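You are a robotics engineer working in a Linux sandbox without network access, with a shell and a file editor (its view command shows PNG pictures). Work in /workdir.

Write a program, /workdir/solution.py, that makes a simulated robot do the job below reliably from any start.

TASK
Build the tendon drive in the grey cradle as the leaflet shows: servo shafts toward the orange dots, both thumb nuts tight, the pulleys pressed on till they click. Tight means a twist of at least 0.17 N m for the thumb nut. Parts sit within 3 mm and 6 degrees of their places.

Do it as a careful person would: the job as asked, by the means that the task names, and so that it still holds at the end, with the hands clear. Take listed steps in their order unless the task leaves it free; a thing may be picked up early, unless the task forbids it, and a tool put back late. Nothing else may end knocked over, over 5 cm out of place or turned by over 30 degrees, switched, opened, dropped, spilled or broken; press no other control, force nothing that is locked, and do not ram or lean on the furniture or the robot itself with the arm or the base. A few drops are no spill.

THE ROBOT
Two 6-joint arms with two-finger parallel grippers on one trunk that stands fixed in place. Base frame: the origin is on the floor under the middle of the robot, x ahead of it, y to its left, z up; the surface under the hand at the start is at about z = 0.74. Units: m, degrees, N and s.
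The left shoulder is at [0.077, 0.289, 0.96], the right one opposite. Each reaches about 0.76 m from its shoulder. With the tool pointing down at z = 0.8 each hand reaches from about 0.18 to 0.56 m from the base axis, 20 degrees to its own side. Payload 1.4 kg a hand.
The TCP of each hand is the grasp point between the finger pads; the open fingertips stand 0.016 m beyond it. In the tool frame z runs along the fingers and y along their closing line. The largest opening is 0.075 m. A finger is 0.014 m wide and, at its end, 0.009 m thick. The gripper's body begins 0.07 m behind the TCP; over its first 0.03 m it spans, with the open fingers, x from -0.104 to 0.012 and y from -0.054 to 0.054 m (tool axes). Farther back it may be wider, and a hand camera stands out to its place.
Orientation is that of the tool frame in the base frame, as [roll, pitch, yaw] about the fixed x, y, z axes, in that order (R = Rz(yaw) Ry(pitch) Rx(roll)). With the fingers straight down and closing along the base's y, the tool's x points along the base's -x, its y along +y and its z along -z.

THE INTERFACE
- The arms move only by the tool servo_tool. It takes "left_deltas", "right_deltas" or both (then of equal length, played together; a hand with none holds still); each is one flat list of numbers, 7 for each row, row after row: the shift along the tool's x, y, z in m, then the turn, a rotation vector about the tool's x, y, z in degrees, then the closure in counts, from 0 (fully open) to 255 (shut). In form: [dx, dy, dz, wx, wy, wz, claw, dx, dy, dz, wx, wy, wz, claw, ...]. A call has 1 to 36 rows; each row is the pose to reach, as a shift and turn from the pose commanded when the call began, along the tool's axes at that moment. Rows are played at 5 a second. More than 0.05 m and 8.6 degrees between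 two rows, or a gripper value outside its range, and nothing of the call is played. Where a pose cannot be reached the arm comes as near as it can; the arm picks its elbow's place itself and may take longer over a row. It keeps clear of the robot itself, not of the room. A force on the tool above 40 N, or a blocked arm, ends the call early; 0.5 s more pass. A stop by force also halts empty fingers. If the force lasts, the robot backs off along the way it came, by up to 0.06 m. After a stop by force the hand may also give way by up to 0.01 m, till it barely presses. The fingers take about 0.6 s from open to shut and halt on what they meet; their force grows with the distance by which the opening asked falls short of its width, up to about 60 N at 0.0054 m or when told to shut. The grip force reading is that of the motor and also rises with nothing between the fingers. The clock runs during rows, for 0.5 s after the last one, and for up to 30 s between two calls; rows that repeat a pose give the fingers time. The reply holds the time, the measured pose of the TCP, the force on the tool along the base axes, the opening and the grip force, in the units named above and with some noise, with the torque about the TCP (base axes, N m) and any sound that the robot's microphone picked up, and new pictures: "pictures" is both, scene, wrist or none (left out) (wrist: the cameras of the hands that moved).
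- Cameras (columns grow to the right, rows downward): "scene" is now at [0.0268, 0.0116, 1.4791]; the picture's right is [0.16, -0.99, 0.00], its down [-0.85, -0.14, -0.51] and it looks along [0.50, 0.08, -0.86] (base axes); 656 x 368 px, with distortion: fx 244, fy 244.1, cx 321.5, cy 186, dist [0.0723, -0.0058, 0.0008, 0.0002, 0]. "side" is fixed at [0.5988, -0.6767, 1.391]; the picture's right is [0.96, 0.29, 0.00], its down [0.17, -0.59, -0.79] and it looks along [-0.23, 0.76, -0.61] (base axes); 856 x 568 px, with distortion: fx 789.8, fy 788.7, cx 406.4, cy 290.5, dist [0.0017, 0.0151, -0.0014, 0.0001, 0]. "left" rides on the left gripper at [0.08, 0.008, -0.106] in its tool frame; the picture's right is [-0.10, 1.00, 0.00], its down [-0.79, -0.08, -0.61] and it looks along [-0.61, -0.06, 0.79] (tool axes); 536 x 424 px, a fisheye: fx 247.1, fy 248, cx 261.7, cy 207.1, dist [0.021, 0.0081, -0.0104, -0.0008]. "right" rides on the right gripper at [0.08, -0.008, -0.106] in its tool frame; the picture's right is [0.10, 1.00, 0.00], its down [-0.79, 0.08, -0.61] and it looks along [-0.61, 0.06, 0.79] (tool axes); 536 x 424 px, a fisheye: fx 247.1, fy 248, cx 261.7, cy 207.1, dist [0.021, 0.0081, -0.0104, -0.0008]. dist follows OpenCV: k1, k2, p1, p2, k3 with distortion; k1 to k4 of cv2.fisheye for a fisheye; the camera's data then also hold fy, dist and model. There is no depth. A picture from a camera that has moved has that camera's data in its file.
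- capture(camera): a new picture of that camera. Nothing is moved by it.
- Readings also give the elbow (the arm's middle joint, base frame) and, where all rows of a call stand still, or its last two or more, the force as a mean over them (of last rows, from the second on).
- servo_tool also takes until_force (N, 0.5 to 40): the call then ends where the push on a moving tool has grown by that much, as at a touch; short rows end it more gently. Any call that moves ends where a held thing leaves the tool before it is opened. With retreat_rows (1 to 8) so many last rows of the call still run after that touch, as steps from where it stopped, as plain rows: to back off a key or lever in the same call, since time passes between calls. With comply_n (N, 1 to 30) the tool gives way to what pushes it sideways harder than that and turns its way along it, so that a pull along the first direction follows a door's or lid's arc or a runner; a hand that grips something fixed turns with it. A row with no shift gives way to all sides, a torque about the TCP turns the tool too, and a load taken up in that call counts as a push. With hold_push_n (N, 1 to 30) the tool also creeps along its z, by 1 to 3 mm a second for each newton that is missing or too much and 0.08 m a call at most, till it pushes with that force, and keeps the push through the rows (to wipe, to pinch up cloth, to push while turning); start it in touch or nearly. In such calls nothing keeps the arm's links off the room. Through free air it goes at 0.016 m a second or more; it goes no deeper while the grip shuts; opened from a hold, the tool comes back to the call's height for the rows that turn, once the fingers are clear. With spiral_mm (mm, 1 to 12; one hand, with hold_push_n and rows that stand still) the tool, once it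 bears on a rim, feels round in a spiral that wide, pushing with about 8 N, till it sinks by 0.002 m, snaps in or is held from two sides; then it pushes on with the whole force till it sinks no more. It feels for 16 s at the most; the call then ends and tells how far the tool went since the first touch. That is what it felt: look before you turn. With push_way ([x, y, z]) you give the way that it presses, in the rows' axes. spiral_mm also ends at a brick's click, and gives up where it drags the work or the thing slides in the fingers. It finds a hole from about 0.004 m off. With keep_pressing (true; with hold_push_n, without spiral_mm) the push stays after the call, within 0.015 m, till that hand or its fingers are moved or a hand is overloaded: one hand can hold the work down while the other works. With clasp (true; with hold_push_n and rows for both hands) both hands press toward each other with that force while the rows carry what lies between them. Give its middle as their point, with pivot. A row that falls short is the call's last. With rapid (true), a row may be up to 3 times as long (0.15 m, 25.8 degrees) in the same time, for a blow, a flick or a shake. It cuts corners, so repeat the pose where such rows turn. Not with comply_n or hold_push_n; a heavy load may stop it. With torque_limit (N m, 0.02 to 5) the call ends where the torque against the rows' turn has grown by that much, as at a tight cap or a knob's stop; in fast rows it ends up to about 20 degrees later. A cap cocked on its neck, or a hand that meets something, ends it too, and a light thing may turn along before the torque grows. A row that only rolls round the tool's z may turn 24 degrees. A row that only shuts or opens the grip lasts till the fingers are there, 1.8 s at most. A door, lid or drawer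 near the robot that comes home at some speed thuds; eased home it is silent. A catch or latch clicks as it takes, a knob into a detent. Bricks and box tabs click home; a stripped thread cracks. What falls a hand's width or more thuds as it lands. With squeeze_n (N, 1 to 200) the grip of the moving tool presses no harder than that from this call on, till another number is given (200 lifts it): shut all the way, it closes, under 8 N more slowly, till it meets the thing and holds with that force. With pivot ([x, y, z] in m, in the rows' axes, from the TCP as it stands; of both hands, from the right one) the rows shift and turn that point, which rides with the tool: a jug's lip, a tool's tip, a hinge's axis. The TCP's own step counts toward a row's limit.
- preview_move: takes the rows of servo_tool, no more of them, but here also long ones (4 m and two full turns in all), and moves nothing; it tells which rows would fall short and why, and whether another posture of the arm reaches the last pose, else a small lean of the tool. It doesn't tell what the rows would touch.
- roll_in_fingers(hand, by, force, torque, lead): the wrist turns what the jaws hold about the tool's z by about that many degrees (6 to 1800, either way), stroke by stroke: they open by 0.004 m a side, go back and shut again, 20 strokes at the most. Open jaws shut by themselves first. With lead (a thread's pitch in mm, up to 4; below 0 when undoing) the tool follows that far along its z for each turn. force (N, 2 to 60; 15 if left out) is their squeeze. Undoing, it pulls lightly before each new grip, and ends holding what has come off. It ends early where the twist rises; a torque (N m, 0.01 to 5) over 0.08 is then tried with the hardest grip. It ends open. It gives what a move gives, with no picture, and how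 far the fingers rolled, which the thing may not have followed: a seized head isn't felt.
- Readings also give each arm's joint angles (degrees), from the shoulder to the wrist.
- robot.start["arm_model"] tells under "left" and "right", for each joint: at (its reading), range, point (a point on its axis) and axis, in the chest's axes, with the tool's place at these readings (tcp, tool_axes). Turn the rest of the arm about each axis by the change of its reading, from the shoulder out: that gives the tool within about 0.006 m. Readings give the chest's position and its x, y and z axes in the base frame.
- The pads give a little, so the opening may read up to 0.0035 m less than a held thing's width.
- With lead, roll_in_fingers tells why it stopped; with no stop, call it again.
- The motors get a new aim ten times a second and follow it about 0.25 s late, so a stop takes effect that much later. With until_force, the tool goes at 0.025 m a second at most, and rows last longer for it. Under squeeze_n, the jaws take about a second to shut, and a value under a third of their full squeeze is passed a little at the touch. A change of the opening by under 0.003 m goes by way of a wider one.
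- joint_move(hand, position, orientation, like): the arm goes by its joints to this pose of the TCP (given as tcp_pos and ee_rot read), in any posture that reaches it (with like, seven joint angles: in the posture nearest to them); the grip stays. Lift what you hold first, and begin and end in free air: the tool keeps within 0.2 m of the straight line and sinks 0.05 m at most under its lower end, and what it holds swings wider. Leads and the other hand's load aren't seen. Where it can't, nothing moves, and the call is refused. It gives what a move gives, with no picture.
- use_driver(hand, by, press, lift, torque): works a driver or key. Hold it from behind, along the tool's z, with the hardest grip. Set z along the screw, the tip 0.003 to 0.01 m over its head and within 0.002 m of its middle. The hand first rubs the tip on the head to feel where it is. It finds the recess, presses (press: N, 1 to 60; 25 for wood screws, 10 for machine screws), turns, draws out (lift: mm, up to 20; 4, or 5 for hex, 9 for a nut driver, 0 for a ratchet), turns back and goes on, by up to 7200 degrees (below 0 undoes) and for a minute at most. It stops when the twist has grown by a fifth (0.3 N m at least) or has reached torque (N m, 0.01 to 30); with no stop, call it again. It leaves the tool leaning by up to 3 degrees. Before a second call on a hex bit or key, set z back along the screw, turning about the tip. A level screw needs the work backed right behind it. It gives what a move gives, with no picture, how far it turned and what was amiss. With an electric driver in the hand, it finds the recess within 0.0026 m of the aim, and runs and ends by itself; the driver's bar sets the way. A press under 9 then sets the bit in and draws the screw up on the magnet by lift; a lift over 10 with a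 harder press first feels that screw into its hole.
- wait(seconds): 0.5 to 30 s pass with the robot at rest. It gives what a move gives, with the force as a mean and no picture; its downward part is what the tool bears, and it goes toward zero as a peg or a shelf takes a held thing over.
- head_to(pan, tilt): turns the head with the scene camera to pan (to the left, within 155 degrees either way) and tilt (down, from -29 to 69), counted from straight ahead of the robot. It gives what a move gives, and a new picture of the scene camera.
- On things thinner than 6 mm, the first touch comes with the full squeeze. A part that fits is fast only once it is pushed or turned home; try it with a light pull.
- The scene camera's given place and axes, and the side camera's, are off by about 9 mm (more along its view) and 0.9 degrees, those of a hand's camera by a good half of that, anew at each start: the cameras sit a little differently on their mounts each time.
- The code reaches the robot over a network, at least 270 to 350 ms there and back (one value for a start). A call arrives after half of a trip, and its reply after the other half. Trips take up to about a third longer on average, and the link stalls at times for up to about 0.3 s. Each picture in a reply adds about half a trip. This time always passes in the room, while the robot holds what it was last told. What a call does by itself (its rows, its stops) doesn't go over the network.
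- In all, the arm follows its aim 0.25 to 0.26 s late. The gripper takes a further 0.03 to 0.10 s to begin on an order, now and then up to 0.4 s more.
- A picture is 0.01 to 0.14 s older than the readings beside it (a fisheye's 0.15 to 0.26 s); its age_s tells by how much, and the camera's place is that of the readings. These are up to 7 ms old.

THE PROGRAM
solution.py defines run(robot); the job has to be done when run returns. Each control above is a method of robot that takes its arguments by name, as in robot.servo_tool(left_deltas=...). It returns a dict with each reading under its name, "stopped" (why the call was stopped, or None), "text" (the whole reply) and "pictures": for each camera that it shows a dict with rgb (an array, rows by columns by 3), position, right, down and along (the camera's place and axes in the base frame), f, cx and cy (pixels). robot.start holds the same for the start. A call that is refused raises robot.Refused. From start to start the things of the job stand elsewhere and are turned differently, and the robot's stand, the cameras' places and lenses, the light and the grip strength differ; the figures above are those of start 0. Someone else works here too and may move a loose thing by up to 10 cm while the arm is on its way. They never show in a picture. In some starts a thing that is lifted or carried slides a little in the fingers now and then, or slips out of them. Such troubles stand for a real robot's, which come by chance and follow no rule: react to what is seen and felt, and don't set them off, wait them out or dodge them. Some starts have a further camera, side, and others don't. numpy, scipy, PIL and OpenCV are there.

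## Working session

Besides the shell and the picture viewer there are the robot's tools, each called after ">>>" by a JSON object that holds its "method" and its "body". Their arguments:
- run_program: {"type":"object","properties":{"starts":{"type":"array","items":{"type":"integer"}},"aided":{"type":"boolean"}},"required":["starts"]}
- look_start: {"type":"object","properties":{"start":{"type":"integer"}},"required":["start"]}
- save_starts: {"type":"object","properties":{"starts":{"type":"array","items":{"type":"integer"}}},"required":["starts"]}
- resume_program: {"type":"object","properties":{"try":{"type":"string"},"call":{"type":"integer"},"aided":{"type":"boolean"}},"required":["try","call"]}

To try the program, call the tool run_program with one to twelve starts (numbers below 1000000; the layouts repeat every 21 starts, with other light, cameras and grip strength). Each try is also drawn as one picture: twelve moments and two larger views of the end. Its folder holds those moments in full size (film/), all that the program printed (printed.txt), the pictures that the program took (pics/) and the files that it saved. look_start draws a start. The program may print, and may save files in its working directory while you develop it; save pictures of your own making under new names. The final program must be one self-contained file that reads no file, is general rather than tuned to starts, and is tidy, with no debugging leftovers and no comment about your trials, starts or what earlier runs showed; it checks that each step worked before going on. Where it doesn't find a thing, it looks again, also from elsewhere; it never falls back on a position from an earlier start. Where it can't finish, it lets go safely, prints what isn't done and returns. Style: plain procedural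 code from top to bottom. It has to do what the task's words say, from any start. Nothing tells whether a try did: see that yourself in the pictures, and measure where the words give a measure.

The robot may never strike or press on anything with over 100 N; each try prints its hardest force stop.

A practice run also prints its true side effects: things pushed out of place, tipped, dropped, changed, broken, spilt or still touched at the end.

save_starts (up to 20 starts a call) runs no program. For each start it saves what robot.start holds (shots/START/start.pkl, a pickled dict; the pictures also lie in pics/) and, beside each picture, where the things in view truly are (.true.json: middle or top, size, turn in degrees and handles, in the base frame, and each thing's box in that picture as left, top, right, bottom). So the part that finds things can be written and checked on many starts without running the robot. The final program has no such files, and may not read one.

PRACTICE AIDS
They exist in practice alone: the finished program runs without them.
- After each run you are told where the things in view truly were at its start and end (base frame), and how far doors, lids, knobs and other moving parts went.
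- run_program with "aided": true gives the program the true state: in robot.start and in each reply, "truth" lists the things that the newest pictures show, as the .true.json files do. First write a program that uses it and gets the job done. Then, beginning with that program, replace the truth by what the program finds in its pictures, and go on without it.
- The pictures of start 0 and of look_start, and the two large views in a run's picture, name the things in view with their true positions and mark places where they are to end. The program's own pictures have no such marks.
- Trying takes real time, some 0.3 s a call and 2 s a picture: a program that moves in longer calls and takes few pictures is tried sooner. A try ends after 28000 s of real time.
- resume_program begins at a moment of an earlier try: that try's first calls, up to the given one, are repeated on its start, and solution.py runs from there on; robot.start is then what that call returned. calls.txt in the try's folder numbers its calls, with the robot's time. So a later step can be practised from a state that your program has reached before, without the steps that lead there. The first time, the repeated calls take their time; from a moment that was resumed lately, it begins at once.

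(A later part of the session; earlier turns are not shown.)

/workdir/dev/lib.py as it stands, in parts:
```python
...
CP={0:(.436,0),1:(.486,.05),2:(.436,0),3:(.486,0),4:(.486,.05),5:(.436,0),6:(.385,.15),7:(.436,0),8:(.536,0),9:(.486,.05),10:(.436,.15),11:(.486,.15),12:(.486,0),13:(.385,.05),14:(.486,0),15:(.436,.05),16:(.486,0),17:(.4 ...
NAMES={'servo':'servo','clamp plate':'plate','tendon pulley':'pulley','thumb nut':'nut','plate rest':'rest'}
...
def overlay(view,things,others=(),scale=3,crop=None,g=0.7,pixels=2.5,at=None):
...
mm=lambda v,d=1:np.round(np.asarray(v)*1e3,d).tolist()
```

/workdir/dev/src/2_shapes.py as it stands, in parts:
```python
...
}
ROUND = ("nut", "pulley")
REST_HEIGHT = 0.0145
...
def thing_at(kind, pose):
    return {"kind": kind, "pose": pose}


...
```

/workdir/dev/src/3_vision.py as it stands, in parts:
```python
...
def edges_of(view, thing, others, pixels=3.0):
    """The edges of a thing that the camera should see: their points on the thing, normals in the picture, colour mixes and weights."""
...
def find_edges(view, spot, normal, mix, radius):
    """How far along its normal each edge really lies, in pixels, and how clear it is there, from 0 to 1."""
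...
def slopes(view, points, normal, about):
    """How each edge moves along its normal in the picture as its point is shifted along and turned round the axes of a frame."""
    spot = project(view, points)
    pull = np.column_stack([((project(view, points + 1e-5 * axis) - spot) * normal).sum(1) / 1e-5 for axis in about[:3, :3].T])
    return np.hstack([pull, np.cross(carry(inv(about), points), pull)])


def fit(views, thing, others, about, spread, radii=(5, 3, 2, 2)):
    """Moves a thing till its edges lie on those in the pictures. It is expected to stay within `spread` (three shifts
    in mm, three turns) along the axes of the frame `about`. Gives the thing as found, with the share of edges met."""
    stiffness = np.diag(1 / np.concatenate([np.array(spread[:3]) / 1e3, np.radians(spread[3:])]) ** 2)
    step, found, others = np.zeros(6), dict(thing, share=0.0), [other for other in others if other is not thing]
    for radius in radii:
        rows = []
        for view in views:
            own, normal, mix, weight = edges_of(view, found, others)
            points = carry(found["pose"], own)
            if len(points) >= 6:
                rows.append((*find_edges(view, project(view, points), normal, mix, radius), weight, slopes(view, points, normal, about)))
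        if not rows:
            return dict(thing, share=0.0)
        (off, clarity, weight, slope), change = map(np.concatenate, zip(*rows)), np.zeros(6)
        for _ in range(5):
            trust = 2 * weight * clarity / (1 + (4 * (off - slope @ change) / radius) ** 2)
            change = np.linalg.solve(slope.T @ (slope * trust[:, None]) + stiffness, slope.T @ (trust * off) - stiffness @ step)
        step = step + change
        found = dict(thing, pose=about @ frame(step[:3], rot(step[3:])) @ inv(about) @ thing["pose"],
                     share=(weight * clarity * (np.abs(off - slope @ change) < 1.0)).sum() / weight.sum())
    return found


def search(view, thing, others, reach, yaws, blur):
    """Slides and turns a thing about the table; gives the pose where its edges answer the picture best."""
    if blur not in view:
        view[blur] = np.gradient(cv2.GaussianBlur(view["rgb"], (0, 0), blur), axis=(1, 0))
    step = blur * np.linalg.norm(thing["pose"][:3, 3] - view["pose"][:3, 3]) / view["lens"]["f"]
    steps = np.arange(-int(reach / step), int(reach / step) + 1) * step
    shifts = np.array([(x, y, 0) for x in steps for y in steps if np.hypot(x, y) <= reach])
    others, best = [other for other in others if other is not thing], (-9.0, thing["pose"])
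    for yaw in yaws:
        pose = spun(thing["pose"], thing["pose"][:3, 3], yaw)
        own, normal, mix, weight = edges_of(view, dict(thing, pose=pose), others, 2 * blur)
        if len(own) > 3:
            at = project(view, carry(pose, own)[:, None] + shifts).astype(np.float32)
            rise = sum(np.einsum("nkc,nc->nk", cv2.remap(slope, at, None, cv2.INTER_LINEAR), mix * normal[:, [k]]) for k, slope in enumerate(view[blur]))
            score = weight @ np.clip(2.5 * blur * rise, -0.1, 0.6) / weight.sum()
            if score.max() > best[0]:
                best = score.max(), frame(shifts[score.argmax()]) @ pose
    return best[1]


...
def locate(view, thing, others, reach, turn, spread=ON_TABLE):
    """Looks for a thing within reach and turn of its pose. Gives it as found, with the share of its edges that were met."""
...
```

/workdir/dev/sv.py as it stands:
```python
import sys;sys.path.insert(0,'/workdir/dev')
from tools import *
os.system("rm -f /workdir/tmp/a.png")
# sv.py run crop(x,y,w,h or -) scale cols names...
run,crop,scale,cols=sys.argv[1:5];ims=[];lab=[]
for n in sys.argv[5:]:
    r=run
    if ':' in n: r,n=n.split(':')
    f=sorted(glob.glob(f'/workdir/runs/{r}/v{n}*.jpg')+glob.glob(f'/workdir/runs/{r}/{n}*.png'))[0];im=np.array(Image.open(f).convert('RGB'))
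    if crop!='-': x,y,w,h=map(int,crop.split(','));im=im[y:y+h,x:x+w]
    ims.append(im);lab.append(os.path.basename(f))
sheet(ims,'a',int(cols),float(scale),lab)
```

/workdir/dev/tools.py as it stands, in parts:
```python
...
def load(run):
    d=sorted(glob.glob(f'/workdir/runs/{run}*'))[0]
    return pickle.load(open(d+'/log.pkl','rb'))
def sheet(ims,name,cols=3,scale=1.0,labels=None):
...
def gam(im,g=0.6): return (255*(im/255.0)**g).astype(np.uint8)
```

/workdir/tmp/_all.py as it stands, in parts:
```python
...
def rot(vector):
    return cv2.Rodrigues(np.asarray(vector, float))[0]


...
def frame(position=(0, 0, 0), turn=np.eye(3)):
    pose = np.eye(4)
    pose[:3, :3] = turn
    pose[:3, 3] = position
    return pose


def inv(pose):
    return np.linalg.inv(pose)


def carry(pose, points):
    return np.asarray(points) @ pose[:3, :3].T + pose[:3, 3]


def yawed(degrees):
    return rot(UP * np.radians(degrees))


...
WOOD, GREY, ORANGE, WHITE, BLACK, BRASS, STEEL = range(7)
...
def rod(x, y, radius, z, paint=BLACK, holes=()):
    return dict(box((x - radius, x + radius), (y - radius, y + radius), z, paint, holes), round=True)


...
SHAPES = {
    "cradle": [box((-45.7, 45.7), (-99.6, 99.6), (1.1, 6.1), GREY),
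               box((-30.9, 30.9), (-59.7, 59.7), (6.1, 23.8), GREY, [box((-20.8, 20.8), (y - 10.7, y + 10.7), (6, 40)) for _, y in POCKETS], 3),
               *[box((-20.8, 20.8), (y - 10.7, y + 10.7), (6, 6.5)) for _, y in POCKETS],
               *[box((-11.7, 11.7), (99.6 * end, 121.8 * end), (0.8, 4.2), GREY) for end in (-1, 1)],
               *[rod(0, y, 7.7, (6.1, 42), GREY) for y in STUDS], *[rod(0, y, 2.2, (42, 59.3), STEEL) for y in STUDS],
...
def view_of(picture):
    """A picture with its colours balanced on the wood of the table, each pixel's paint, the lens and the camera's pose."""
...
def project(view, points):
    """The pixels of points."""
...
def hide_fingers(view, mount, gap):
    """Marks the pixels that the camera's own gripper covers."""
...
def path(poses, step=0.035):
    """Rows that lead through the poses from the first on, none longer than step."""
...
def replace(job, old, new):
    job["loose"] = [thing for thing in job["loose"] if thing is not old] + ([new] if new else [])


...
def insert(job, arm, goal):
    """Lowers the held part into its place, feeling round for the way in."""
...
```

View /workdir/tmp/a.png

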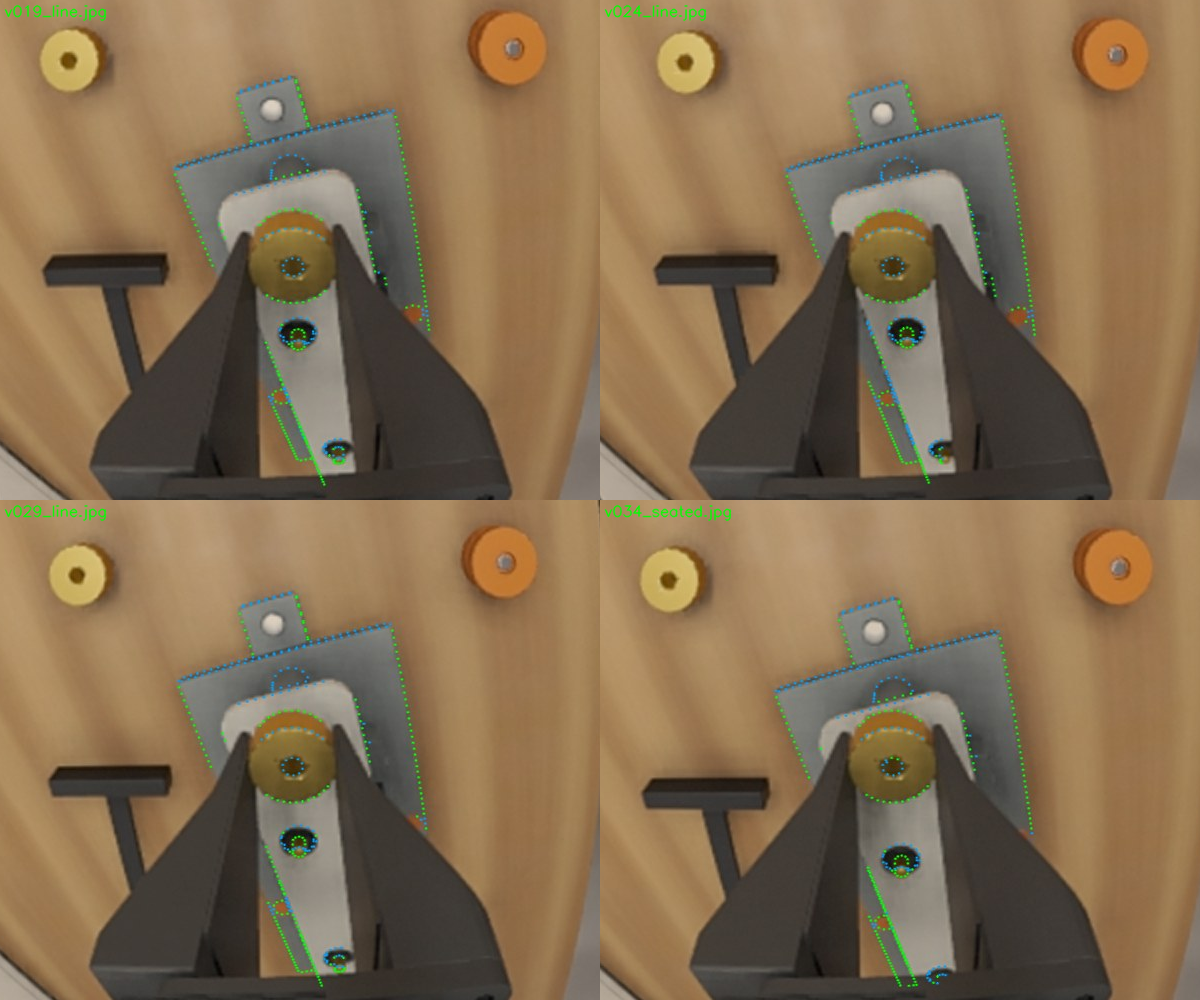

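```bash
cd /workdir && grep -o "{'name': 'thumb nut'[^}]*}" runs/008_start10/notes.txt; grep -o "{'name': 'tendon pulley'[^}]*}" runs/008_start10/notes.txt | head -1; grep -o "{'name': 'clamp plate'[^}]*}" runs/008_start10/notes.txt; cat dev/tools.py; cat >> dev/lib.py <<'E'
import pickle
def shown(run):
    L=pickle.load(open(glob.glob(f'/workdir/runs/{run}/log.pkl')[0],'rb'));out={}
    for e in L:
        if 'show' in e: out[e['show'][1:]]=e
    return out
def view_from(e):
    p=dict(e['picture'],rgb=cv2.imdecode(e['picture']['rgb'],1));v=dict(view_of(p),**e['view'])
    if 'gap' in v:
        hand=min(e['arms'],key=lambda h:abs(e['arms'][h]['mount'][1,3]-0.008*(1 if p.get('hand','left')=='left' else -1))) if False else None
    return v
def calls(run):
    return {e['call']:e for e in pickle.load(open(glob.glob(f'/workdir/runs/{run}/log.pkl')[0],'rb')) if 'call' in e}
def hand_view(run,name):
    e=shown(run)[name];c=calls(run)[int(name[:3])];hand='left' if 'left_deltas' in c['words'] else 'right'
    v=view_from(e);hide_fingers(v,e['arms'][hand]['mount'],v['gap']);v['tool']=v['pose']@inv(e['arms'][hand]['mount']);return v,e,c
E
cat > tmp/u1.py <<'E'
import sys;sys.path.insert(0,'/workdir/dev')
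from lib import *
ims=[]
for n in ('005_hover','012_lifted','034_seated'):
    v,e,c=hand_view('008_start10',n)
    t=e['things'][0]
    print(n,mm((inv(v['tool'])@t['pose'])[:3,3]))
    ims.append(overlay(v,[],scale=7,crop=(560,560),at=t['pose'][:3,3]+[0,0,.007]) if False else None)
    c0=project(v,t['pose'][:3,3]+[0,0,.007]).astype(int)
    ims[-1]=cv2.resize(gam(np.clip(v['rgb'][c0[1]-36:c0[1]+36,c0[0]-36:c0[0]+36]*.85,0,255),.7),None,fx=7,fy=7,interpolation=cv2.INTER_CUBIC)
for n in ('005_hover','012_lifted','034_seated'):
    v,e,c=hand_view('008_start10',n);t=e['things'][0];c0=project(v,t['pose'][:3,3]+[0,0,.007]).astype(int)
    if n=='034_seated': t=dict(t,pose=e['things'][1]['pose']@frame([-0.001,0.059-0.15,0.060]));print(mm((inv(v['tool'])@t['pose'])[:3,3]))
    ims.append(overlay(v,[t],e['things'][1:],scale=7,pixels=2)[(c0[1]-36)*7:(c0[1]+36)*7,(c0[0]-36)*7:(c0[0]+36)*7])
sheet(ims,'a',3,1)
E
python3 tmp/u1.py
```

```text
{'name': 'thumb nut', 'centre': [0.502, -0.007, 0.746], 'size': [0.025, 0.025, 0.013], 'yaw': 112.0, 'tilt': 0, 'foot_top_z': [0.74, 0.753]}
{'name': 'thumb nut', 'centre': [0.435, 0.059, 0.806], 'size': [0.025, 0.025, 0.013], 'yaw': -110.0, 'tilt': 6, 'foot_top_z': [0.799, 0.814]}
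{'name': 'tendon pulley', 'centre': [0.406, -0.135, 0.747], 'size': [0.028, 0.028, 0.014], 'yaw': 80.0, 'tilt': 0, 'foot_top_z': [0.74, 0.754]}
{'name': 'clamp plate', 'centre': [0.436, 0.151, 0.785], 'size': [0.196, 0.046, 0.005], 'yaw': -90.0, 'tilt': 0, 'foot_top_z': [0.783, 0.788]}
import sys,pickle,glob,json,os
import numpy as np,cv2
from PIL import Image
np.set_printoptions(precision=4,suppress=True,linewidth=160)
def load(run):
    d=sorted(glob.glob(f'/workdir/runs/{run}*'))[0]
    return pickle.load(open(d+'/log.pkl','rb'))
def sheet(ims,name,cols=3,scale=1.0,labels=None):
    ims=[cv2.resize(np.ascontiguousarray(i),None,fx=scale,fy=scale,interpolation=cv2.INTER_CUBIC if scale>=1 else cv2.INTER_AREA) for i in ims]
    h=max(i.shape[0] for i in ims);w=max(i.shape[1] for i in ims)
    rows=(len(ims)+cols-1)//cols
    W=np.zeros((rows*h,min(cols,len(ims))*w,3),np.uint8)
    for k,i in enumerate(ims):
        if i.ndim==2:i=np.dstack([i]*3)
        i=i.copy()
        if labels: cv2.putText(i,str(labels[k]),(4,16),0,0.5,(0,255,0),1,cv2.LINE_AA)
        W[k//cols*h:k//cols*h+i.shape[0],k%cols*w:k%cols*w+i.shape[1]]=i
    Image.fromarray(W).save(f'/workdir/tmp/{name}.png')
def pics(L,cams=('left','right')):
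    return [(i,e['tag'],c,p) for i,e in enumerate(L) for c,p in e['reply'].get('pictures',{}).items() if c in cams]
def gam(im,g=0.6): return (255*(im/255.0)**g).astype(np.uint8)
005_hover [-0.1, 2.5, 74.1]
012_lifted [0.0, 0.0, 18.9]
034_seated [-4.9, -0.5, 23.8]
[0.2, -0.3, 17.0]
```

View /workdir/tmp/a.png

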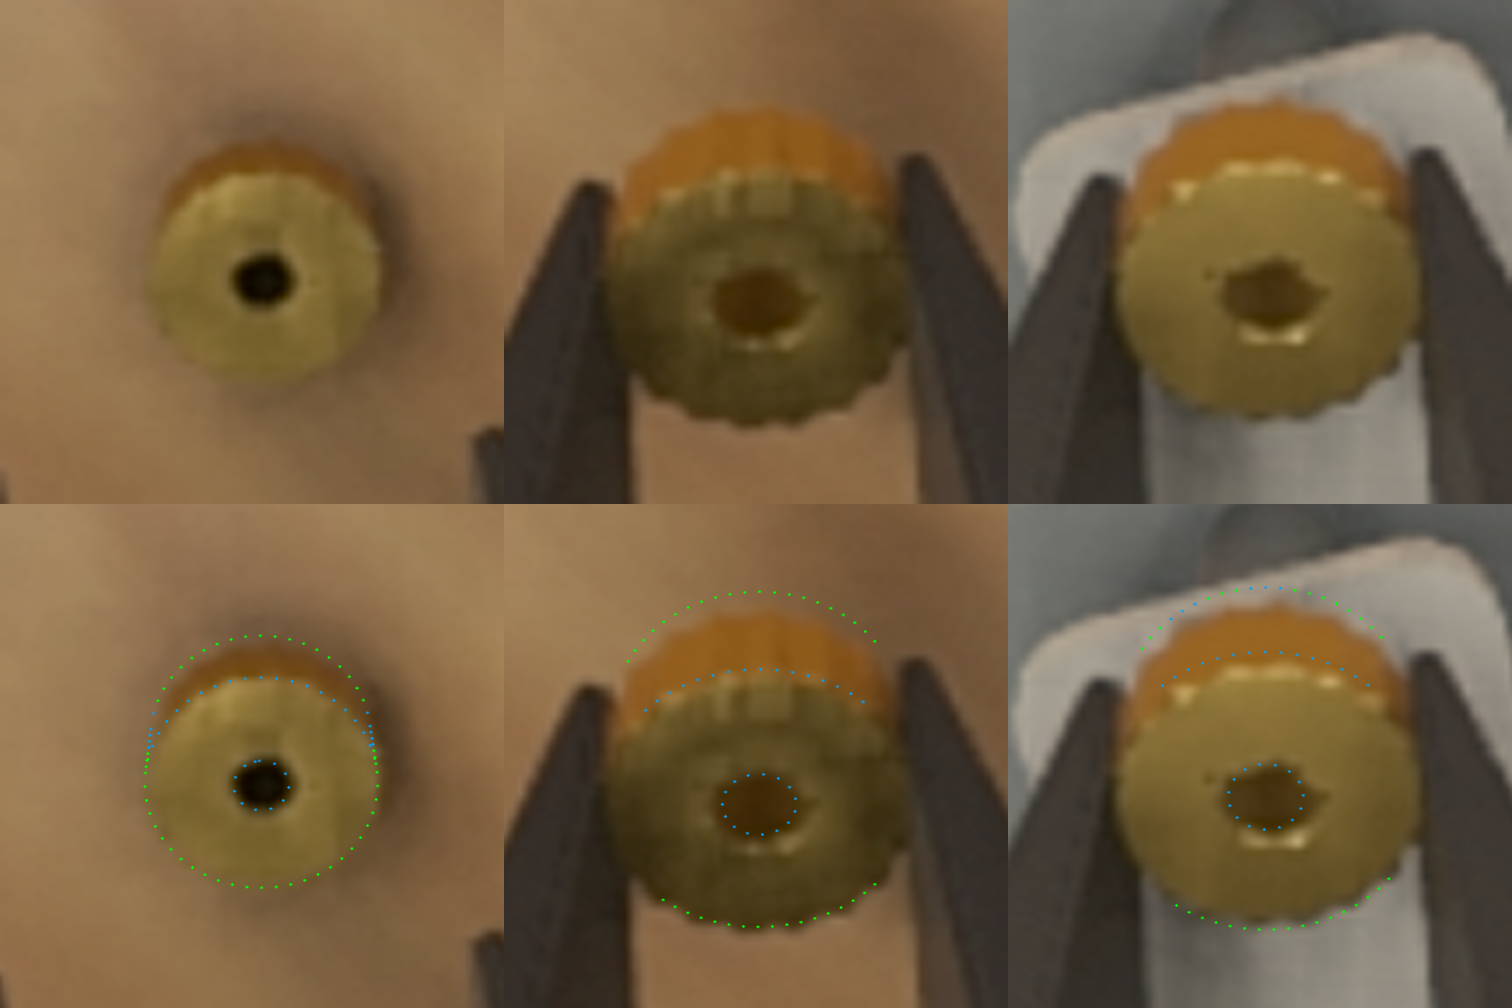

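```bash
cd /workdir && cat > tmp/u2.py <<'E'
import sys;sys.path.insert(0,'/workdir/dev')
from lib import *
C=calls('008_start10')
for k,c in C.items():
    r=c['reply']
    t=[t for t in r.get('truth',[]) if t['name']=='thumb nut' and t['centre'][0]<0.49]
    if 'pictures' in c['words']: print(k,[(x['centre'],x['tilt'],x['yaw'],x['foot_top_z']) for x in t],r['left_finger_gap'],r['left_tcp_pos'])
print(C[34]['reply'].keys())
E
python3 tmp/u2.py; cat dev/shapes_param.py
```

```text
3 [([0.385, -0.078, 0.746], 0, -138.0, [0.74, 0.753])] 0.0596 [0.3687, -0.0808, 0.8526]
5 [([0.385, -0.078, 0.746], 0, -138.0, [0.74, 0.753])] 0.0388 [0.3903, -0.0756, 0.8128]
12 [([0.384, -0.077, 0.791], 1, -138.0, [0.784, 0.798])] 0.0235 [0.3875, -0.0719, 0.8025]
14 [([0.434, 0.065, 0.829], 1, -110.0, [0.822, 0.835])] 0.0235 [0.4373, 0.0694, 0.838]
19 [([0.435, 0.063, 0.814], 3, -110.0, [0.806, 0.821])] 0.0232 [0.4382, 0.067, 0.8227]
24 [([0.438, 0.061, 0.818], 4, -110.0, [0.81, 0.826])] 0.0232 [0.4408, 0.0644, 0.827]
29 [([0.434, 0.059, 0.817], 5, -110.0, [0.81, 0.825])] 0.0232 [0.4372, 0.063, 0.8265]
34 [([0.435, 0.059, 0.806], 6, -110.0, [0.799, 0.814])] 0.0232 [0.4377, 0.063, 0.8151]
dict_keys(['stopped', 'text', 'time_s', 'left_tcp_pos', 'left_ee_rot', 'left_wrist_force', 'left_mean force', 'left_torque', 'left_finger_gap', 'left_grip_force', 'left_joint angles', 'left_elbow', 'right_tcp_pos', 'right_ee_rot', 'right_wrist_force', 'right_mean force', 'right_torque', 'right_finger_gap', 'right_grip_force', 'right_joint angles', 'right_elbow', "left joints allow a turn about the tool's z of", 'chest position', 'chest axes', 'head pan, tilt', 'truth', 'pictures'])
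def make_shapes(k,p):
    if k=='cradle':
        return ([box((-p['bw'],p['bw']),(-p['bl'],p['bl']),(p['sk'],p['bh']),GREY),
            box((-p['kw'],p['kw']),(-p['kl'],p['kl']),(p['bh'],p['kh']),GREY,[box((-p['pl'],p['pl']),(y-p['pw'],y+p['pw']),(6,40)) for _,y in POCKETS],3)]
            +[box((-20.3,20.3),(y-10.3,y+10.3),(6,6.5)) for _,y in POCKETS]
            +[box((-p['tw'],p['tw']),(s*p['bl'],s*p['tl']),(p['tk'],p['th']),GREY) for s in (-1,1)]
            +[rod(0,y,p['postr'],(p['bh'],p['posth']),GREY) for y in STUDS]+[rod(0,y,p['studr'],(p['posth'],p['studh']),STEEL) for y in STUDS]
            +[rod(e*p['d1x'],y,p['d1r'],(p['bh'],p['bh']+0.3),ORANGE) for e,y in POCKETS]+[rod(e*p['d2x'],y,p['d2r'],(p['kh'],p['kh']+0.3),ORANGE) for e,y in POCKETS])
    if k=='servo':
        return [box((-p['l'],p['l']),(-p['w'],p['w']),(p['sk'],p['h'])),box((-p['el'],p['el']),(-p['ew'],p['ew']),(p['e0'],p['e1'])),
            rod(10,0,p['br'],(p['h'],p['bh'])),rod(10,0,p['sr'],(p['bh'],p['sh']),BRASS)]
    if k=='plate':
        return [box((-p['w'],p['w']),(-p['l'],p['l']),(p['sk'],p['h']),WHITE,[rod(e*10,y,p['hr'],(-1,9)) for e,y in POCKETS]+[rod(0,y,p['sr'],(-1,9)) for y in STUDS],7)]
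    if k=='pulley':
        return [rod(0,0,p['r'],(p['sk'],p['h']),ORANGE)]
    if k=='nut':
        return [rod(0,0,p['r'],(p['sk'],p['h']),BRASS,[rod(0,0,p['hr'],(-1,20))])]
    if k=='rest':
        return [box((-p['w'],p['w']),(s*p['y0'],s*p['y1']),(p['sk'],p['h'])) for s in (-1,1)]
PAR={'cradle':dict(sk=2,tk=1,pl=20.3,pw=10.25,bw=45.6,bl=99.6,bh=6.1,kw=31,kl=59.8,kh=23.9,tw=11.9,tl=121.9,th=3.8,postr=7.6,posth=42.1,studr=2.1,studh=59.4,d1x=38.5,d1r=5.6,d2x=26.25,d2r=3.0),
'servo':dict(sk=1,l=19.5,w=9.8,h=37.3,el=27,ew=9.05,e0=27.9,e1=29.8,br=6.3,bh=42.3,sr=2.5,sh=49.6),
'plate':dict(sk=0,w=23.2,l=98.2,h=5.0,hr=7.1,sr=3.0),'pulley':dict(sk=1.5,r=14.1,h=14),'nut':dict(sk=2,r=12.8,h=13.3,hr=2.7),'rest':dict(w=30,y0=55,y1=67,sk=1,h=14)}
```

```bash
cd /workdir && cat > tmp/u3.py <<'E'
import sys;sys.path.insert(0,'/workdir/dev')
from lib import *
for run in sys.argv[1:]:
  C=calls(run);print(run)
  for k,c in C.items():
    r=c['reply']
    if 'pictures' in c['words']:
        h='left' if 'left_deltas' in c['words'] else 'right';p=np.array(r[h+'_tcp_pos'])
        t=[t for t in r.get('truth',[]) if np.linalg.norm(t['centre']-p)<0.05 and t['name'] in NAMES and t['name']!='plate rest']
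        t=sorted(t,key=lambda t:np.linalg.norm(t['centre']-p))[:1]
        if t and r[h+'_grip_force']>3: print(k,r['time_s'],[(x['name'],mm(x['centre']-p,0),x['tilt'],x['yaw']) for x in t],r[h+'_finger_gap'])
E
python3 tmp/u3.py 007_start10 007_start0 007_start13
```

```text
007_start10
37 100.8 [('servo', [-2.0, -4.0, -10.0], 1, 177.0)] 0.0188
39 106.5 [('servo', [-0.0, -1.0, -12.0], 0, 90.0)] 0.0188
44 113.4 [('servo', [1.0, -1.0, -19.0], 2, 90.0)] 0.0188
48 119.1 [('servo', [2.0, -1.0, -18.0], 1, 91.0)] 0.0188
53 126.0 [('servo', [2.0, -1.0, -17.0], 1, 91.0)] 0.0188
56 132.2 [('servo', [1.0, -2.0, -17.0], 1, 91.0)] 0.0188
71 165.1 [('servo', [-1.0, -1.0, -11.0], 0, -28.0)] 0.0185
73 170.5 [('servo', [1.0, -1.0, -11.0], 0, -90.0)] 0.0185
77 176.2 [('servo', [0.0, -2.0, -12.0], 0, -90.0)] 0.0185
82 183.2 [('servo', [1.0, -2.0, -11.0], 0, -90.0)] 0.0185
85 189.1 [('servo', [1.0, -2.0, -11.0], 0, -90.0)] 0.0185
104 225.9 [('servo', [3.0, -1.0, -13.0], 0, -139.0)] 0.0189
106 231.4 [('servo', [1.0, -2.0, -14.0], 0, -90.0)] 0.0189
110 237.2 [('servo', [0.0, -2.0, -15.0], 0, -90.0)] 0.0189
113 243.6 [('servo', [1.0, -1.0, -13.0], 1, -90.0)] 0.0189
131 280.8 [('clamp plate', [-4.0, -22.0, -9.0], 1, -106.0)] 0.0448
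133 285.7 [('clamp plate', [1.0, -23.0, -8.0], 1, -90.0)] 0.0448
137 291.5 [('clamp plate', [2.0, -23.0, -8.0], 1, -90.0)] 0.0448
141 297.5 [('clamp plate', [2.0, -23.0, -8.0], 1, -90.0)] 0.0448
143 300.9 [('clamp plate', [2.0, -24.0, -8.0], 1, -90.0)] 0.0448
146 307.1 [('clamp plate', [1.0, -24.0, -7.0], 1, -90.0)] 0.0448
007_start0
36 96.9 [('servo', [1.0, -1.0, -12.0], 1, 27.0)] 0.0185
38 102.8 [('servo', [2.0, 0.0, -15.0], 0, 90.0)] 0.0185
41 107.3 [('servo', [2.0, 1.0, -15.0], 1, 91.0)] 0.0185
46 114.4 [('servo', [3.0, 1.0, -14.0], 1, 90.0)] 0.0185
49 118.7 [('servo', [2.0, 0.0, -14.0], 1, 90.0)] 0.0185
52 124.6 [('servo', [3.0, 1.0, -14.0], 1, 90.0)] 0.0185
68 159.3 [('servo', [0.0, -1.0, -16.0], 1, -167.0)] 0.0186
71 167.2 [('servo', [0.0, -1.0, -14.0], 1, -90.0)] 0.0185
76 174.2 [('servo', [0.0, -1.0, -14.0], 1, -90.0)] 0.0185
81 181.3 [('servo', [1.0, 1.0, -14.0], 1, -90.0)] 0.0185
83 184.4 [('servo', [1.0, 1.0, -14.0], 1, -90.0)] 0.0185
86 190.5 [('servo', [1.0, 1.0, -13.0], 2, -90.0)] 0.0185
103 226.1 [('servo', [2.0, -2.0, -15.0], 0, -150.0)] 0.0188
105 231.3 [('servo', [4.0, 1.0, -15.0], 1, -90.0)] 0.0188
110 237.9 [('servo', [2.0, 0.0, -16.0], 2, -90.0)] 0.0188
115 244.9 [('servo', [3.0, 1.0, -15.0], 3, -90.0)] 0.0188
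120 251.9 [('servo', [2.0, 0.0, -15.0], 3, -90.0)] 0.0188
123 258.2 [('servo', [3.0, 1.0, -14.0], 3, -90.0)] 0.0188
007_start13
37 100.3 [('servo', [2.0, 3.0, -13.0], 0, -37.0)] 0.0188
39 105.7 [('servo', [-3.0, 8.0, -15.0], 0, -90.0)] 0.0188
44 112.8 [('servo', [-3.0, 7.0, -15.0], 0, -90.0)] 0.0188
47 119.0 [('servo', [-4.0, 9.0, -13.0], 0, -90.0)] 0.0188
```

```bash
cd /workdir && sed -n '/^2[4-9] /,/^59 /p' runs/007_start10/notes.txt | cut -c1-170 | head -42; python3 dev/sv.py 007_start10 336,224,400,400 1 4 037 044 048 056
```

```text
24 74s CHECKPOINT servo
25 75s survey [('pl', 551.0, 134.0, 0.98), ('re', 551.0, 134.0, 0), ('se', 356.0, 145.0, 0.9), ('se', 309.0, 187.0, 0.85), ('se', 464.0, 320.0, 0.81), ('pu', 403.0, -146.
25 75s MOVE servo [309. 187.] -93 left tilt 0 width 19.6 -> 1 [437. 141.] 179 cost 1.2
27 84s   inspect 0.73 [ 0.3 -0.4 -0.7] 1
27 84s MOVE servo [309. 187.] -94 left tilt 0 width 19.6 -> 1 [437. 141.] 179 cost 1.2
29 90s   hover 0.78 [310.3 187.4 737.7] [ 0.9  0.5 -1.6] -93.7
31 92s     settled 2 [ 0.   0.7 -0.8] 0.22
34 96s     settled 3 [-0.3  0.8  0.5] 0.08
35 98s   gripped 18.8 19.6 57.2 [-1.2  1.   1. ]
37 101s     load 0.94 [ 0.   0.  -1.7] [-0.5  0.2  0.3] gap 18.8
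37 101s CHECKPOINT held
39 106s     work 0.89 [ 0.5  0.8 -0.8] [ 0.  -0.2  0. ]
39 106s     load 0.8 [ 0.1 -0.1 -0.2] [0.3 0.1 0.1] gap 18.8
43 112s     settled 4 [ 0.2 -0.3  2.5] 0.11
44 113s     work 0.88 [-0.1  0.1 -0.5] [0. 0. 0.]
44 113s     load 0.61 [1.  0.3 2.8] [0.1 2.6 0.4] gap 18.8
44 113s   lined [-2.  -0.4 -0.4] [ 0.3 -2.5 -0.5]
47 118s     settled 3 [-0.7 -0.2  0.1] 0.45
48 119s     work 0.91 [ 0.  -0.3  0.3] [-0.1  0.  -0. ]
48 119s     load 0.57 [-0.1 -0.1  0.1] [0.2 0.2 0.2] gap 18.8
48 119s   lined [-0.7 -0.3  0.3] [-0.1 -0.2 -0.3]
52 125s     settled 4 [-0.9  0.6 -1.3] 0.14
53 126s     work 0.9 [-0.8 -0.8 -0.1] [ 0.1  0.1 -0.1]
53 126s     load 0.59 [-0.2 -0.1  0.1] [0.2 0.1 0.1] gap 18.8
53 126s   lined [-1.6 -0.3 -1.5] [ 0.1 -0.4 -0.3]
54 129s     down [-3.2  0.5  8.5] [-0.  -0.7  0. ] F [0.4, -0.5, 0.6] T [-0.03, 0.1, -0.03] ["left joints allow a turn about the tool's z of: [140.0, -90.0]"]
55 131s     pushed [-3.   0.5  2.9] [-0.  -0.8  0. ] F [-1.1, -0.3, 8.6] T [0.05, 0.1, 0.0] ["left joints allow a turn about the tool's z of: [140.0, -90.0]"]
56 132s     work 0.89 [-0.3 -0.5  0.8] [-0.1 -0.  -0. ]
56 132s     load 0.69 [-0.7 -0.1  0.6] [ 0.   0.6 -0.2] gap 18.8
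56 132s     seen [-2.8 -0.2  3.2] [ 0.1 -1.3  0.3] F [-1.1, 0.4, 8.9] T [0.05, 0.16, -0.01] ["left joints allow a turn about the tool's z of: [140.0, -90.0]"]
62 144s survey [('pl', 551.0, 134.0, 0.98), ('re', 551.0, 134.0, 0), ('se', 356.0, 145.0, 0.92), ('se', 464.0, 320.0, 0.79), ('pu', 375.0, 238.0, 1.0), ('pu', 403.0, -146
62 144s MOVE servo [356. 145.] 62 left tilt 0 width 19.6 -> 2 [437. 179.] -1 cost 5.7
64 153s   inspect 0.61 [ 0.4 -0.8  0.1] 1
64 153s MOVE servo [356. 144.] 61 left tilt 0 width 19.6 -> 2 [437. 179.] -1 cost 5.7
66 157s   hover 0.66 [356.5 143.9 740.5] [0.1 0.2 0.4] 61.4
67 159s     settled 1 [-0.   0.3 -0. ] 0.2
68 161s     settled 1 [-0.6  0.3 -0.9] 0.33
69 162s   gripped 18.5 19.6 56.7 [-0.4  0.2 -1. ]
71 165s     load 0.84 [-0.3  0.1 -0.2] [0.2 0.1 0.4] gap 18.5
71 165s CHECKPOINT held
73 170s     work 0.86 [ 0.3 -0.3 -0.4] [ 0.1 -0.2 -0. ]
73 170s     load 0.29 [-0.1  0.1  0.1] [-0.  -0.2  0.1] gap 18.5
```

View /workdir/tmp/a.png

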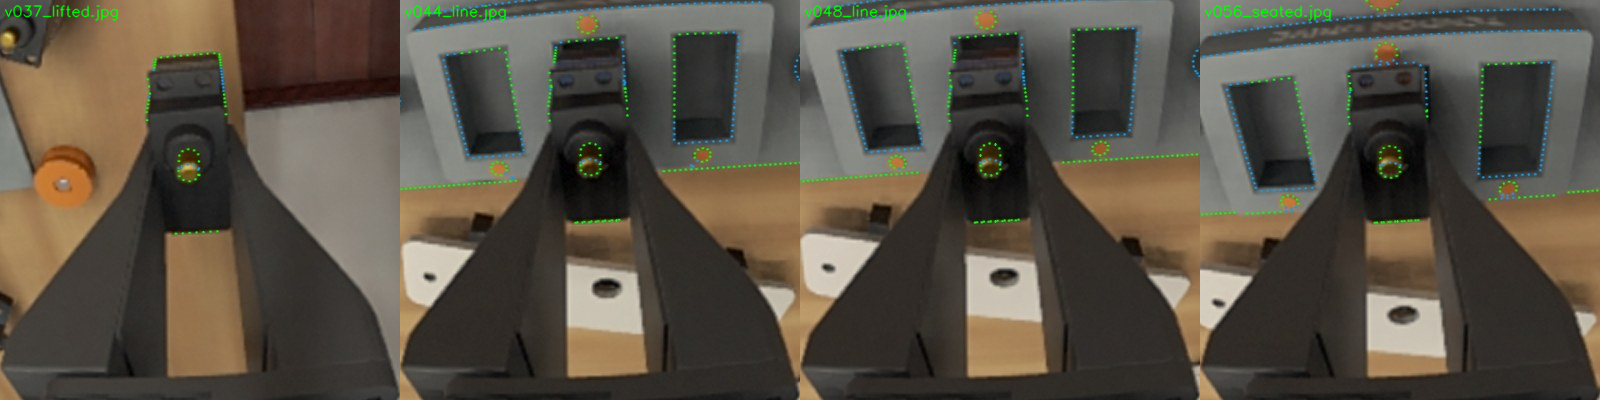

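```bash
cd /workdir && python3 - <<'E'
import re
p='dev/src/3_vision.py';s=open(p).read()
old=s[s.index('def fit(views'):s.index('def search(')]
new='''def fit(views, thing, others, about, spread, radii=(5, 3, 2, 2)):
    """Moves a thing till its edges lie on those in the pictures. It is expected to stay within `spread` (three shifts
    in mm, three turns) along the axes of the frame `about`. Gives the thing as found, with the share of edges met."""
    stiffness = np.diag(1 / np.concatenate([np.array(spread[:3]) / 1e3, np.radians(spread[3:])]) ** 2)
    step, found, others = np.zeros(6), dict(thing, share=0.0), [other for other in others if other is not thing]
    for radius in radii:
        rows = []
        for view in views:
            own, normal, mix, weight = edges_of(view, found, others)
            points = carry(found["pose"], own)
            if len(points) >= 6:
                slope, sight = slopes(view, points, normal, about), (points.mean(0) - view["pose"][:3, 3]) @ about[:3, :3]
                if thing["kind"] in SMALL:  # its size in the picture doesn't tell how far off it is
                    slope[:, :3] -= np.outer(slope[:, :3] @ sight, sight) / (sight @ sight)
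                rows.append((*find_edges(view, project(view, points), normal, mix, radius), weight, slope))
        if not rows:
            return dict(thing, share=0.0)
        (off, clarity, weight, slope), change = map(np.concatenate, zip(*rows)), np.zeros(6)
        for _ in range(5):
            trust = min(2, 50 * len(rows) / weight.sum()) * weight * clarity / (1 + (3 * (off - slope @ change) / radius) ** 2)
            change = np.linalg.solve(slope.T @ (slope * trust[:, None]) + stiffness, slope.T @ (trust * off) - stiffness @ step)
        step = step + change
        found = dict(thing, pose=about @ frame(step[:3], rot(step[3:])) @ inv(about) @ thing["pose"],
                     share=(weight * clarity * (np.abs(off - slope @ change) < 1.0)).sum() / weight.sum())
    return found


'''
open(p,'w').write(s.replace(old,new))
p='dev/src/2_shapes.py';s=open(p).read()
open(p,'w').write(s.replace('ROUND = ("nut", "pulley")','ROUND, SMALL = ("nut", "pulley"), ("nut", "pulley", "servo")'))
E
cat >> dev/lib.py <<'E'
def true_in(e,c,start,cradle):
    """truth things of a reply in my frame"""
    T=cradle@inv(frame([*CP[start%21],0.74]));out=[]
    for t in c['reply'].get('truth',[]):
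        if t['name'] in NAMES and t['name']!='plate rest':
            k=NAMES[t['name']];h={'nut':0.0064,'pulley':0.007,'servo':0.025,'plate':0.0025}[k]
            z=t['centre'][2]-h
            if abs(z-0.74)<0.0012: z=0.74
            out.append(dict(thing_at(k,T@frame([*t['centre'][:2],z],yawed(t['yaw']+90))),tilt=t['tilt']))
    return out
E
cat > tmp/u4.py <<'E'
import sys;sys.path.insert(0,'/workdir/dev')
from lib import *
data=[]
for run in ('007_start10','007_start0','007_start13','008_start10'):
    S=shown(run);C=calls(run);cr=None
    for n,e in S.items():
        if 'survey' in n: cr=e['things'][0]['pose'];continue
        if cr is None: continue
        c=C[int(n[:3])];hand='left' if 'left_deltas' in c['words'] else 'right'
        v=view_from(e);hide_fingers(v,e['arms'][hand]['mount'],v['gap'])
        T=true_in(e,c,int(run.split('start')[1]),cr);oth=T+[thing_at('cradle',cr)]
        for t in T:
            d=np.linalg.norm(t['pose'][:3,3]-v['pose'][:3,3])
            if t['kind'] in ROUND and d<0.26 and t['tilt']<2 and len(edges_of(v,t,oth)[0])>30:
                f=locate(v,t,oth,0.006,0,(5,5,.01,.01,.01,.01))
                if f['share']>0.35: data.append((run,n,{k:v[k] for k in ('rgb','clear','pose','lens')},t,f,[o for o in oth if o is not t],d))
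pickle.dump(data,open('tmp/round.pkl','wb'))
for kind in ROUND:
    D=sorted([d for d in data if d[3]['kind']==kind],key=lambda d:d[6])
    print(kind,len(D),[(round(d[6],2),round(d[4]['share'],2)) for d in D])
ims=[]
for kind in ROUND:
  for d in sorted([d for d in data if d[3]['kind']==kind],key=lambda d:d[6])[:10]:
    ims.append(overlay(d[2],[d[4]],d[5],scale=6,crop=(300,300),pixels=2))
sheet(ims,'a',5,1)
E
python3 tmp/u4.py
```

```text
nut 24 [(np.float64(0.15), np.float64(0.38)), (np.float64(0.18), np.float64(0.89)), (np.float64(0.19), np.float64(0.92)), (np.float64(0.2), np.float64(0.91)), (np.float64(0.2), np.float64(0.88)), (np.float64(0.2), np.float64(0.73)), (np.float64(0.21), np.float64(0.81)), (np.float64(0.21), np.float64(0.84)), (np.float64(0.22), np.float64(0.79)), (np.float64(0.22), np.float64(0.86)), (np.float64(0.22), np.float64(0.93)), (np.float64(0.24), np.float64(0.92)), (np.float64(0.24), np.float64(0.91)), (np.float64(0.24), np.float64(0.78)), (np.float64(0.24), np.float64(0.94)), (np.float64(0.24), np.float64(0.97)), (np.float64(0.24), np.float64(0.89)), (np.float64(0.25), np.float64(0.95)), (np.float64(0.25), np.float64(0.9)), (np.float64(0.25), np.float64(0.95)), (np.float64(0.25), np.float64(0.97)), (np.float64(0.25), np.float64(0.93)), (np.float64(0.26), np.float64(0.95)), (np.float64(0.26), np.float64(0.86))]
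pulley 50 [(np.float64(0.16), np.float64(0.96)), (np.float64(0.17), np.float64(1.0)), (np.float64(0.17), np.float64(0.98)), (np.float64(0.18), np.float64(0.99)), (np.float64(0.18), np.float64(0.97)), (np.float64(0.18), np.float64(0.86)), (np.float64(0.18), np.float64(0.88)), (np.float64(0.19), np.float64(0.71)), (np.float64(0.19), np.float64(1.0)), (np.float64(0.19), np.float64(0.97)), (np.float64(0.19), np.float64(1.0)), (np.float64(0.19), np.float64(0.91)), (np.float64(0.19), np.float64(0.99)), (np.float64(0.2), np.float64(0.99)), (np.float64(0.2), np.float64(0.95)), (np.float64(0.2), np.float64(0.99)), (np.float64(0.2), np.float64(0.99)), (np.float64(0.2), np.float64(0.68)), (np.float64(0.2), np.float64(0.95)), (np.float64(0.2), np.float64(0.99)), (np.float64(0.21), np.float64(0.88)), (np.float64(0.21), np.float64(1.0)), (np.float64(0.21), np.float64(1.0)), (np.float64(0.21), np.float64(1.0)), (np.float64(0.21), np.float64(0.96)), (np.float64(0.21), np.float64(1.0)), (np.float64(0.21), np.float64(1.0)), (np.float64(0.22), np.float64(0.97)), (np.float64(0.22), np.float64(0.92)), (np.float64(0.22), np.float64(0.92)), (np.float64(0.22), np.float64(0.97)), (np.float64(0.23), np.float64(0.96)), (np.float64(0.23), np.float64(0.98)), (np.float64(0.23), np.float64(0.92)), (np.float64(0.24), np.float64(1.0)), (np.float64(0.24), np.float64(1.0)), (np.float64(0.24), np.float64(1.0)), (np.float64(0.24), np.float64(1.0)), (np.float64(0.24), np.float64(0.98)), (np.float64(0.24), np.float64(0.94)), (np.float64(0.24), np.float64(0.92)), (np.float64(0.24), np.float64(0.96)), (np.float64(0.25), np.float64(1.0)), (np.float64(0.25), np.float64(0.96)), (np.float64(0.25), np.float64(0.99)), (np.float64(0.25), np.float64(0.94)), (np.float64(0.25), np.float64(1.0)), (np.float64(0.25), np.float64(1.0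)), (np.float64(0.25), np.float64(1.0)), (np.float64(0.25), np.float64(0.95))]
```

View /workdir/tmp/a.png

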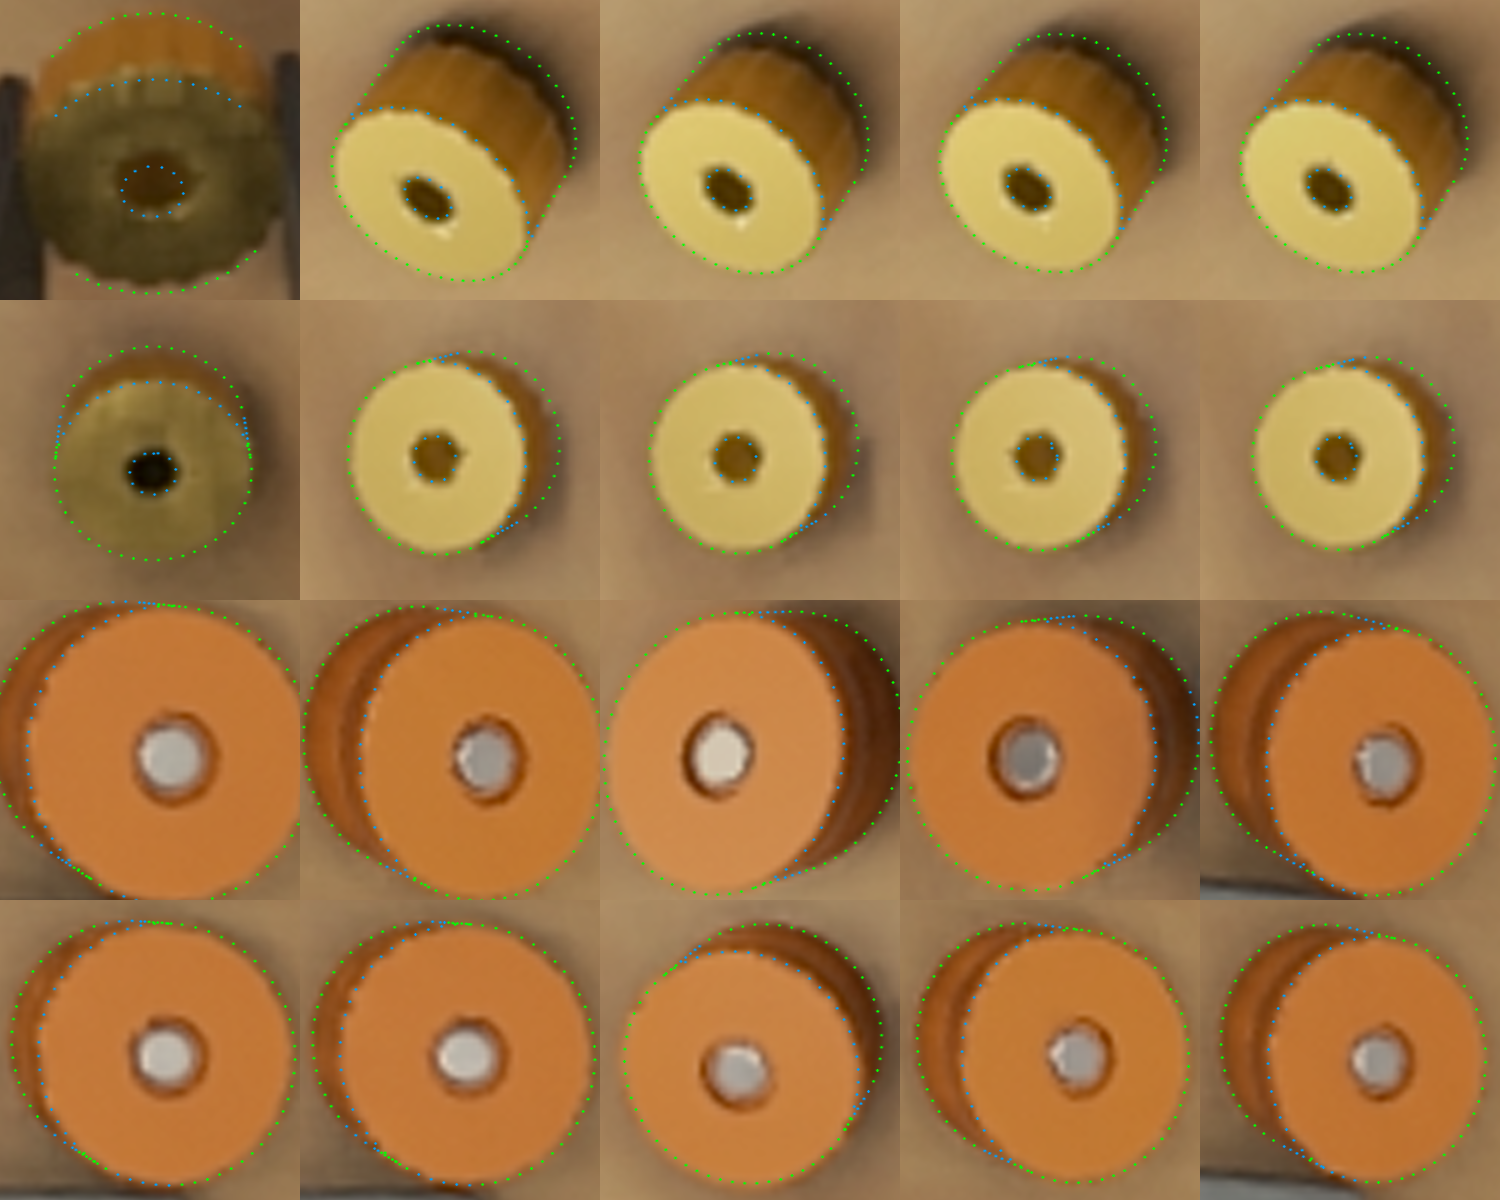

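```bash
cd /workdir && cat > tmp/u5.py <<'E'
import sys;sys.path.insert(0,'/workdir/dev')
from lib import *
data=pickle.load(open('tmp/round.pkl','rb'))
for n in ('014','019'):
    pass
def ev(kind,shape):
    SHAPES[kind]=shape;R=[]
    for run,n,v,t,f,oth,d in data:
        if t['kind']==kind:
            g=fit([v],f,oth,f['pose'],(5,5,.01,.01,.01,.01));e=(g['pose']-t['pose'])[:2,3];u=(t['pose']-v['pose'])[:2,3];u/=np.linalg.norm(u)
            R.append((d,g['share'],1e3*e@u,1e3*np.linalg.norm(e)))
    R=np.array(sorted(R));return np.round(R[0,1],2),np.round(R[1:,1].mean(),3),np.round(R[1:,1].min(),2),np.round(R[1:,2:].mean(0),2)
for r in (12.0,12.3,12.6):
  for z0 in (0.8,2,3,3.7):
    for z1 in (12.6,13.1): print(r,z0,z1,*ev('nut',[rod(0,0,r,(z0,z1),BRASS,[rod(0,0,3.0,(-1,20))])]))
for z in (11,12,13,14):
  for r in (2.5,2.9): print(z,r,*ev('pulley',[rod(0,0,14.05,(1.4,14.05),ORANGE,[rod(0,0,4,(9,20))]),rod(0,0,r,(z-.3,z),STEEL),rod(0,0,4,(8,z-.3),ORANGE)]))
print(*ev('pulley',[rod(0,0,14.05,(1.4,14.05),ORANGE)]))
E
python3 tmp/u5.py
```

```text
12.0 0.8 12.6 0.42 0.882 0.75 [1.17 1.25]
12.0 0.8 13.1 0.42 0.898 0.75 [0.6  0.87]
12.0 2 12.6 0.47 0.822 0.7 [1.21 1.28]
12.0 2 13.1 0.43 0.845 0.7 [0.59 0.83]
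12.0 3 12.6 0.47 0.835 0.7 [1.27 1.35]
12.0 3 13.1 0.51 0.827 0.74 [0.65 0.82]
12.0 3.7 12.6 0.46 0.867 0.75 [1.25 1.33]
12.0 3.7 13.1 0.47 0.842 0.73 [0.67 0.85]
12.3 0.8 12.6 0.42 0.887 0.76 [1.1  1.19]
12.3 0.8 13.1 0.38 0.894 0.74 [0.57 0.87]
12.3 2 12.6 0.48 0.834 0.68 [1.14 1.21]
12.3 2 13.1 0.43 0.858 0.75 [0.49 0.82]
12.3 3 12.6 0.51 0.83 0.74 [1.22 1.28]
12.3 3 13.1 0.51 0.823 0.69 [0.58 0.79]
12.3 3.7 12.6 0.49 0.86 0.76 [1.23 1.31]
12.3 3.7 13.1 0.52 0.825 0.74 [0.63 0.79]
12.6 0.8 12.6 0.37 0.796 0.67 [1.08 1.21]
12.6 0.8 13.1 0.35 0.781 0.56 [0.58 0.95]
12.6 2 12.6 0.45 0.755 0.63 [1.   1.11]
12.6 2 13.1 0.42 0.746 0.61 [0.39 0.99]
12.6 3 12.6 0.53 0.751 0.57 [1.11 1.18]
12.6 3 13.1 0.49 0.728 0.59 [0.42 0.93]
12.6 3.7 12.6 0.53 0.778 0.58 [1.17 1.23]
12.6 3.7 13.1 0.53 0.739 0.55 [0.52 0.84]
11 2.5 0.94 0.911 0.77 [0.27 0.92]
11 2.9 0.89 0.904 0.75 [0.29 0.91]
12 2.5 0.93 0.923 0.72 [0.27 0.9 ]
12 2.9 0.94 0.923 0.78 [0.32 0.93]
13 2.5 0.95 0.926 0.73 [0.25 0.92]
13 2.9 0.95 0.956 0.82 [0.31 0.92]
14 2.5 0.92 0.95 0.74 [0.16 0.92]
14 2.9 0.97 0.964 0.74 [0.13 0.92]
0.96 0.959 0.7 [0.17 0.91]
```

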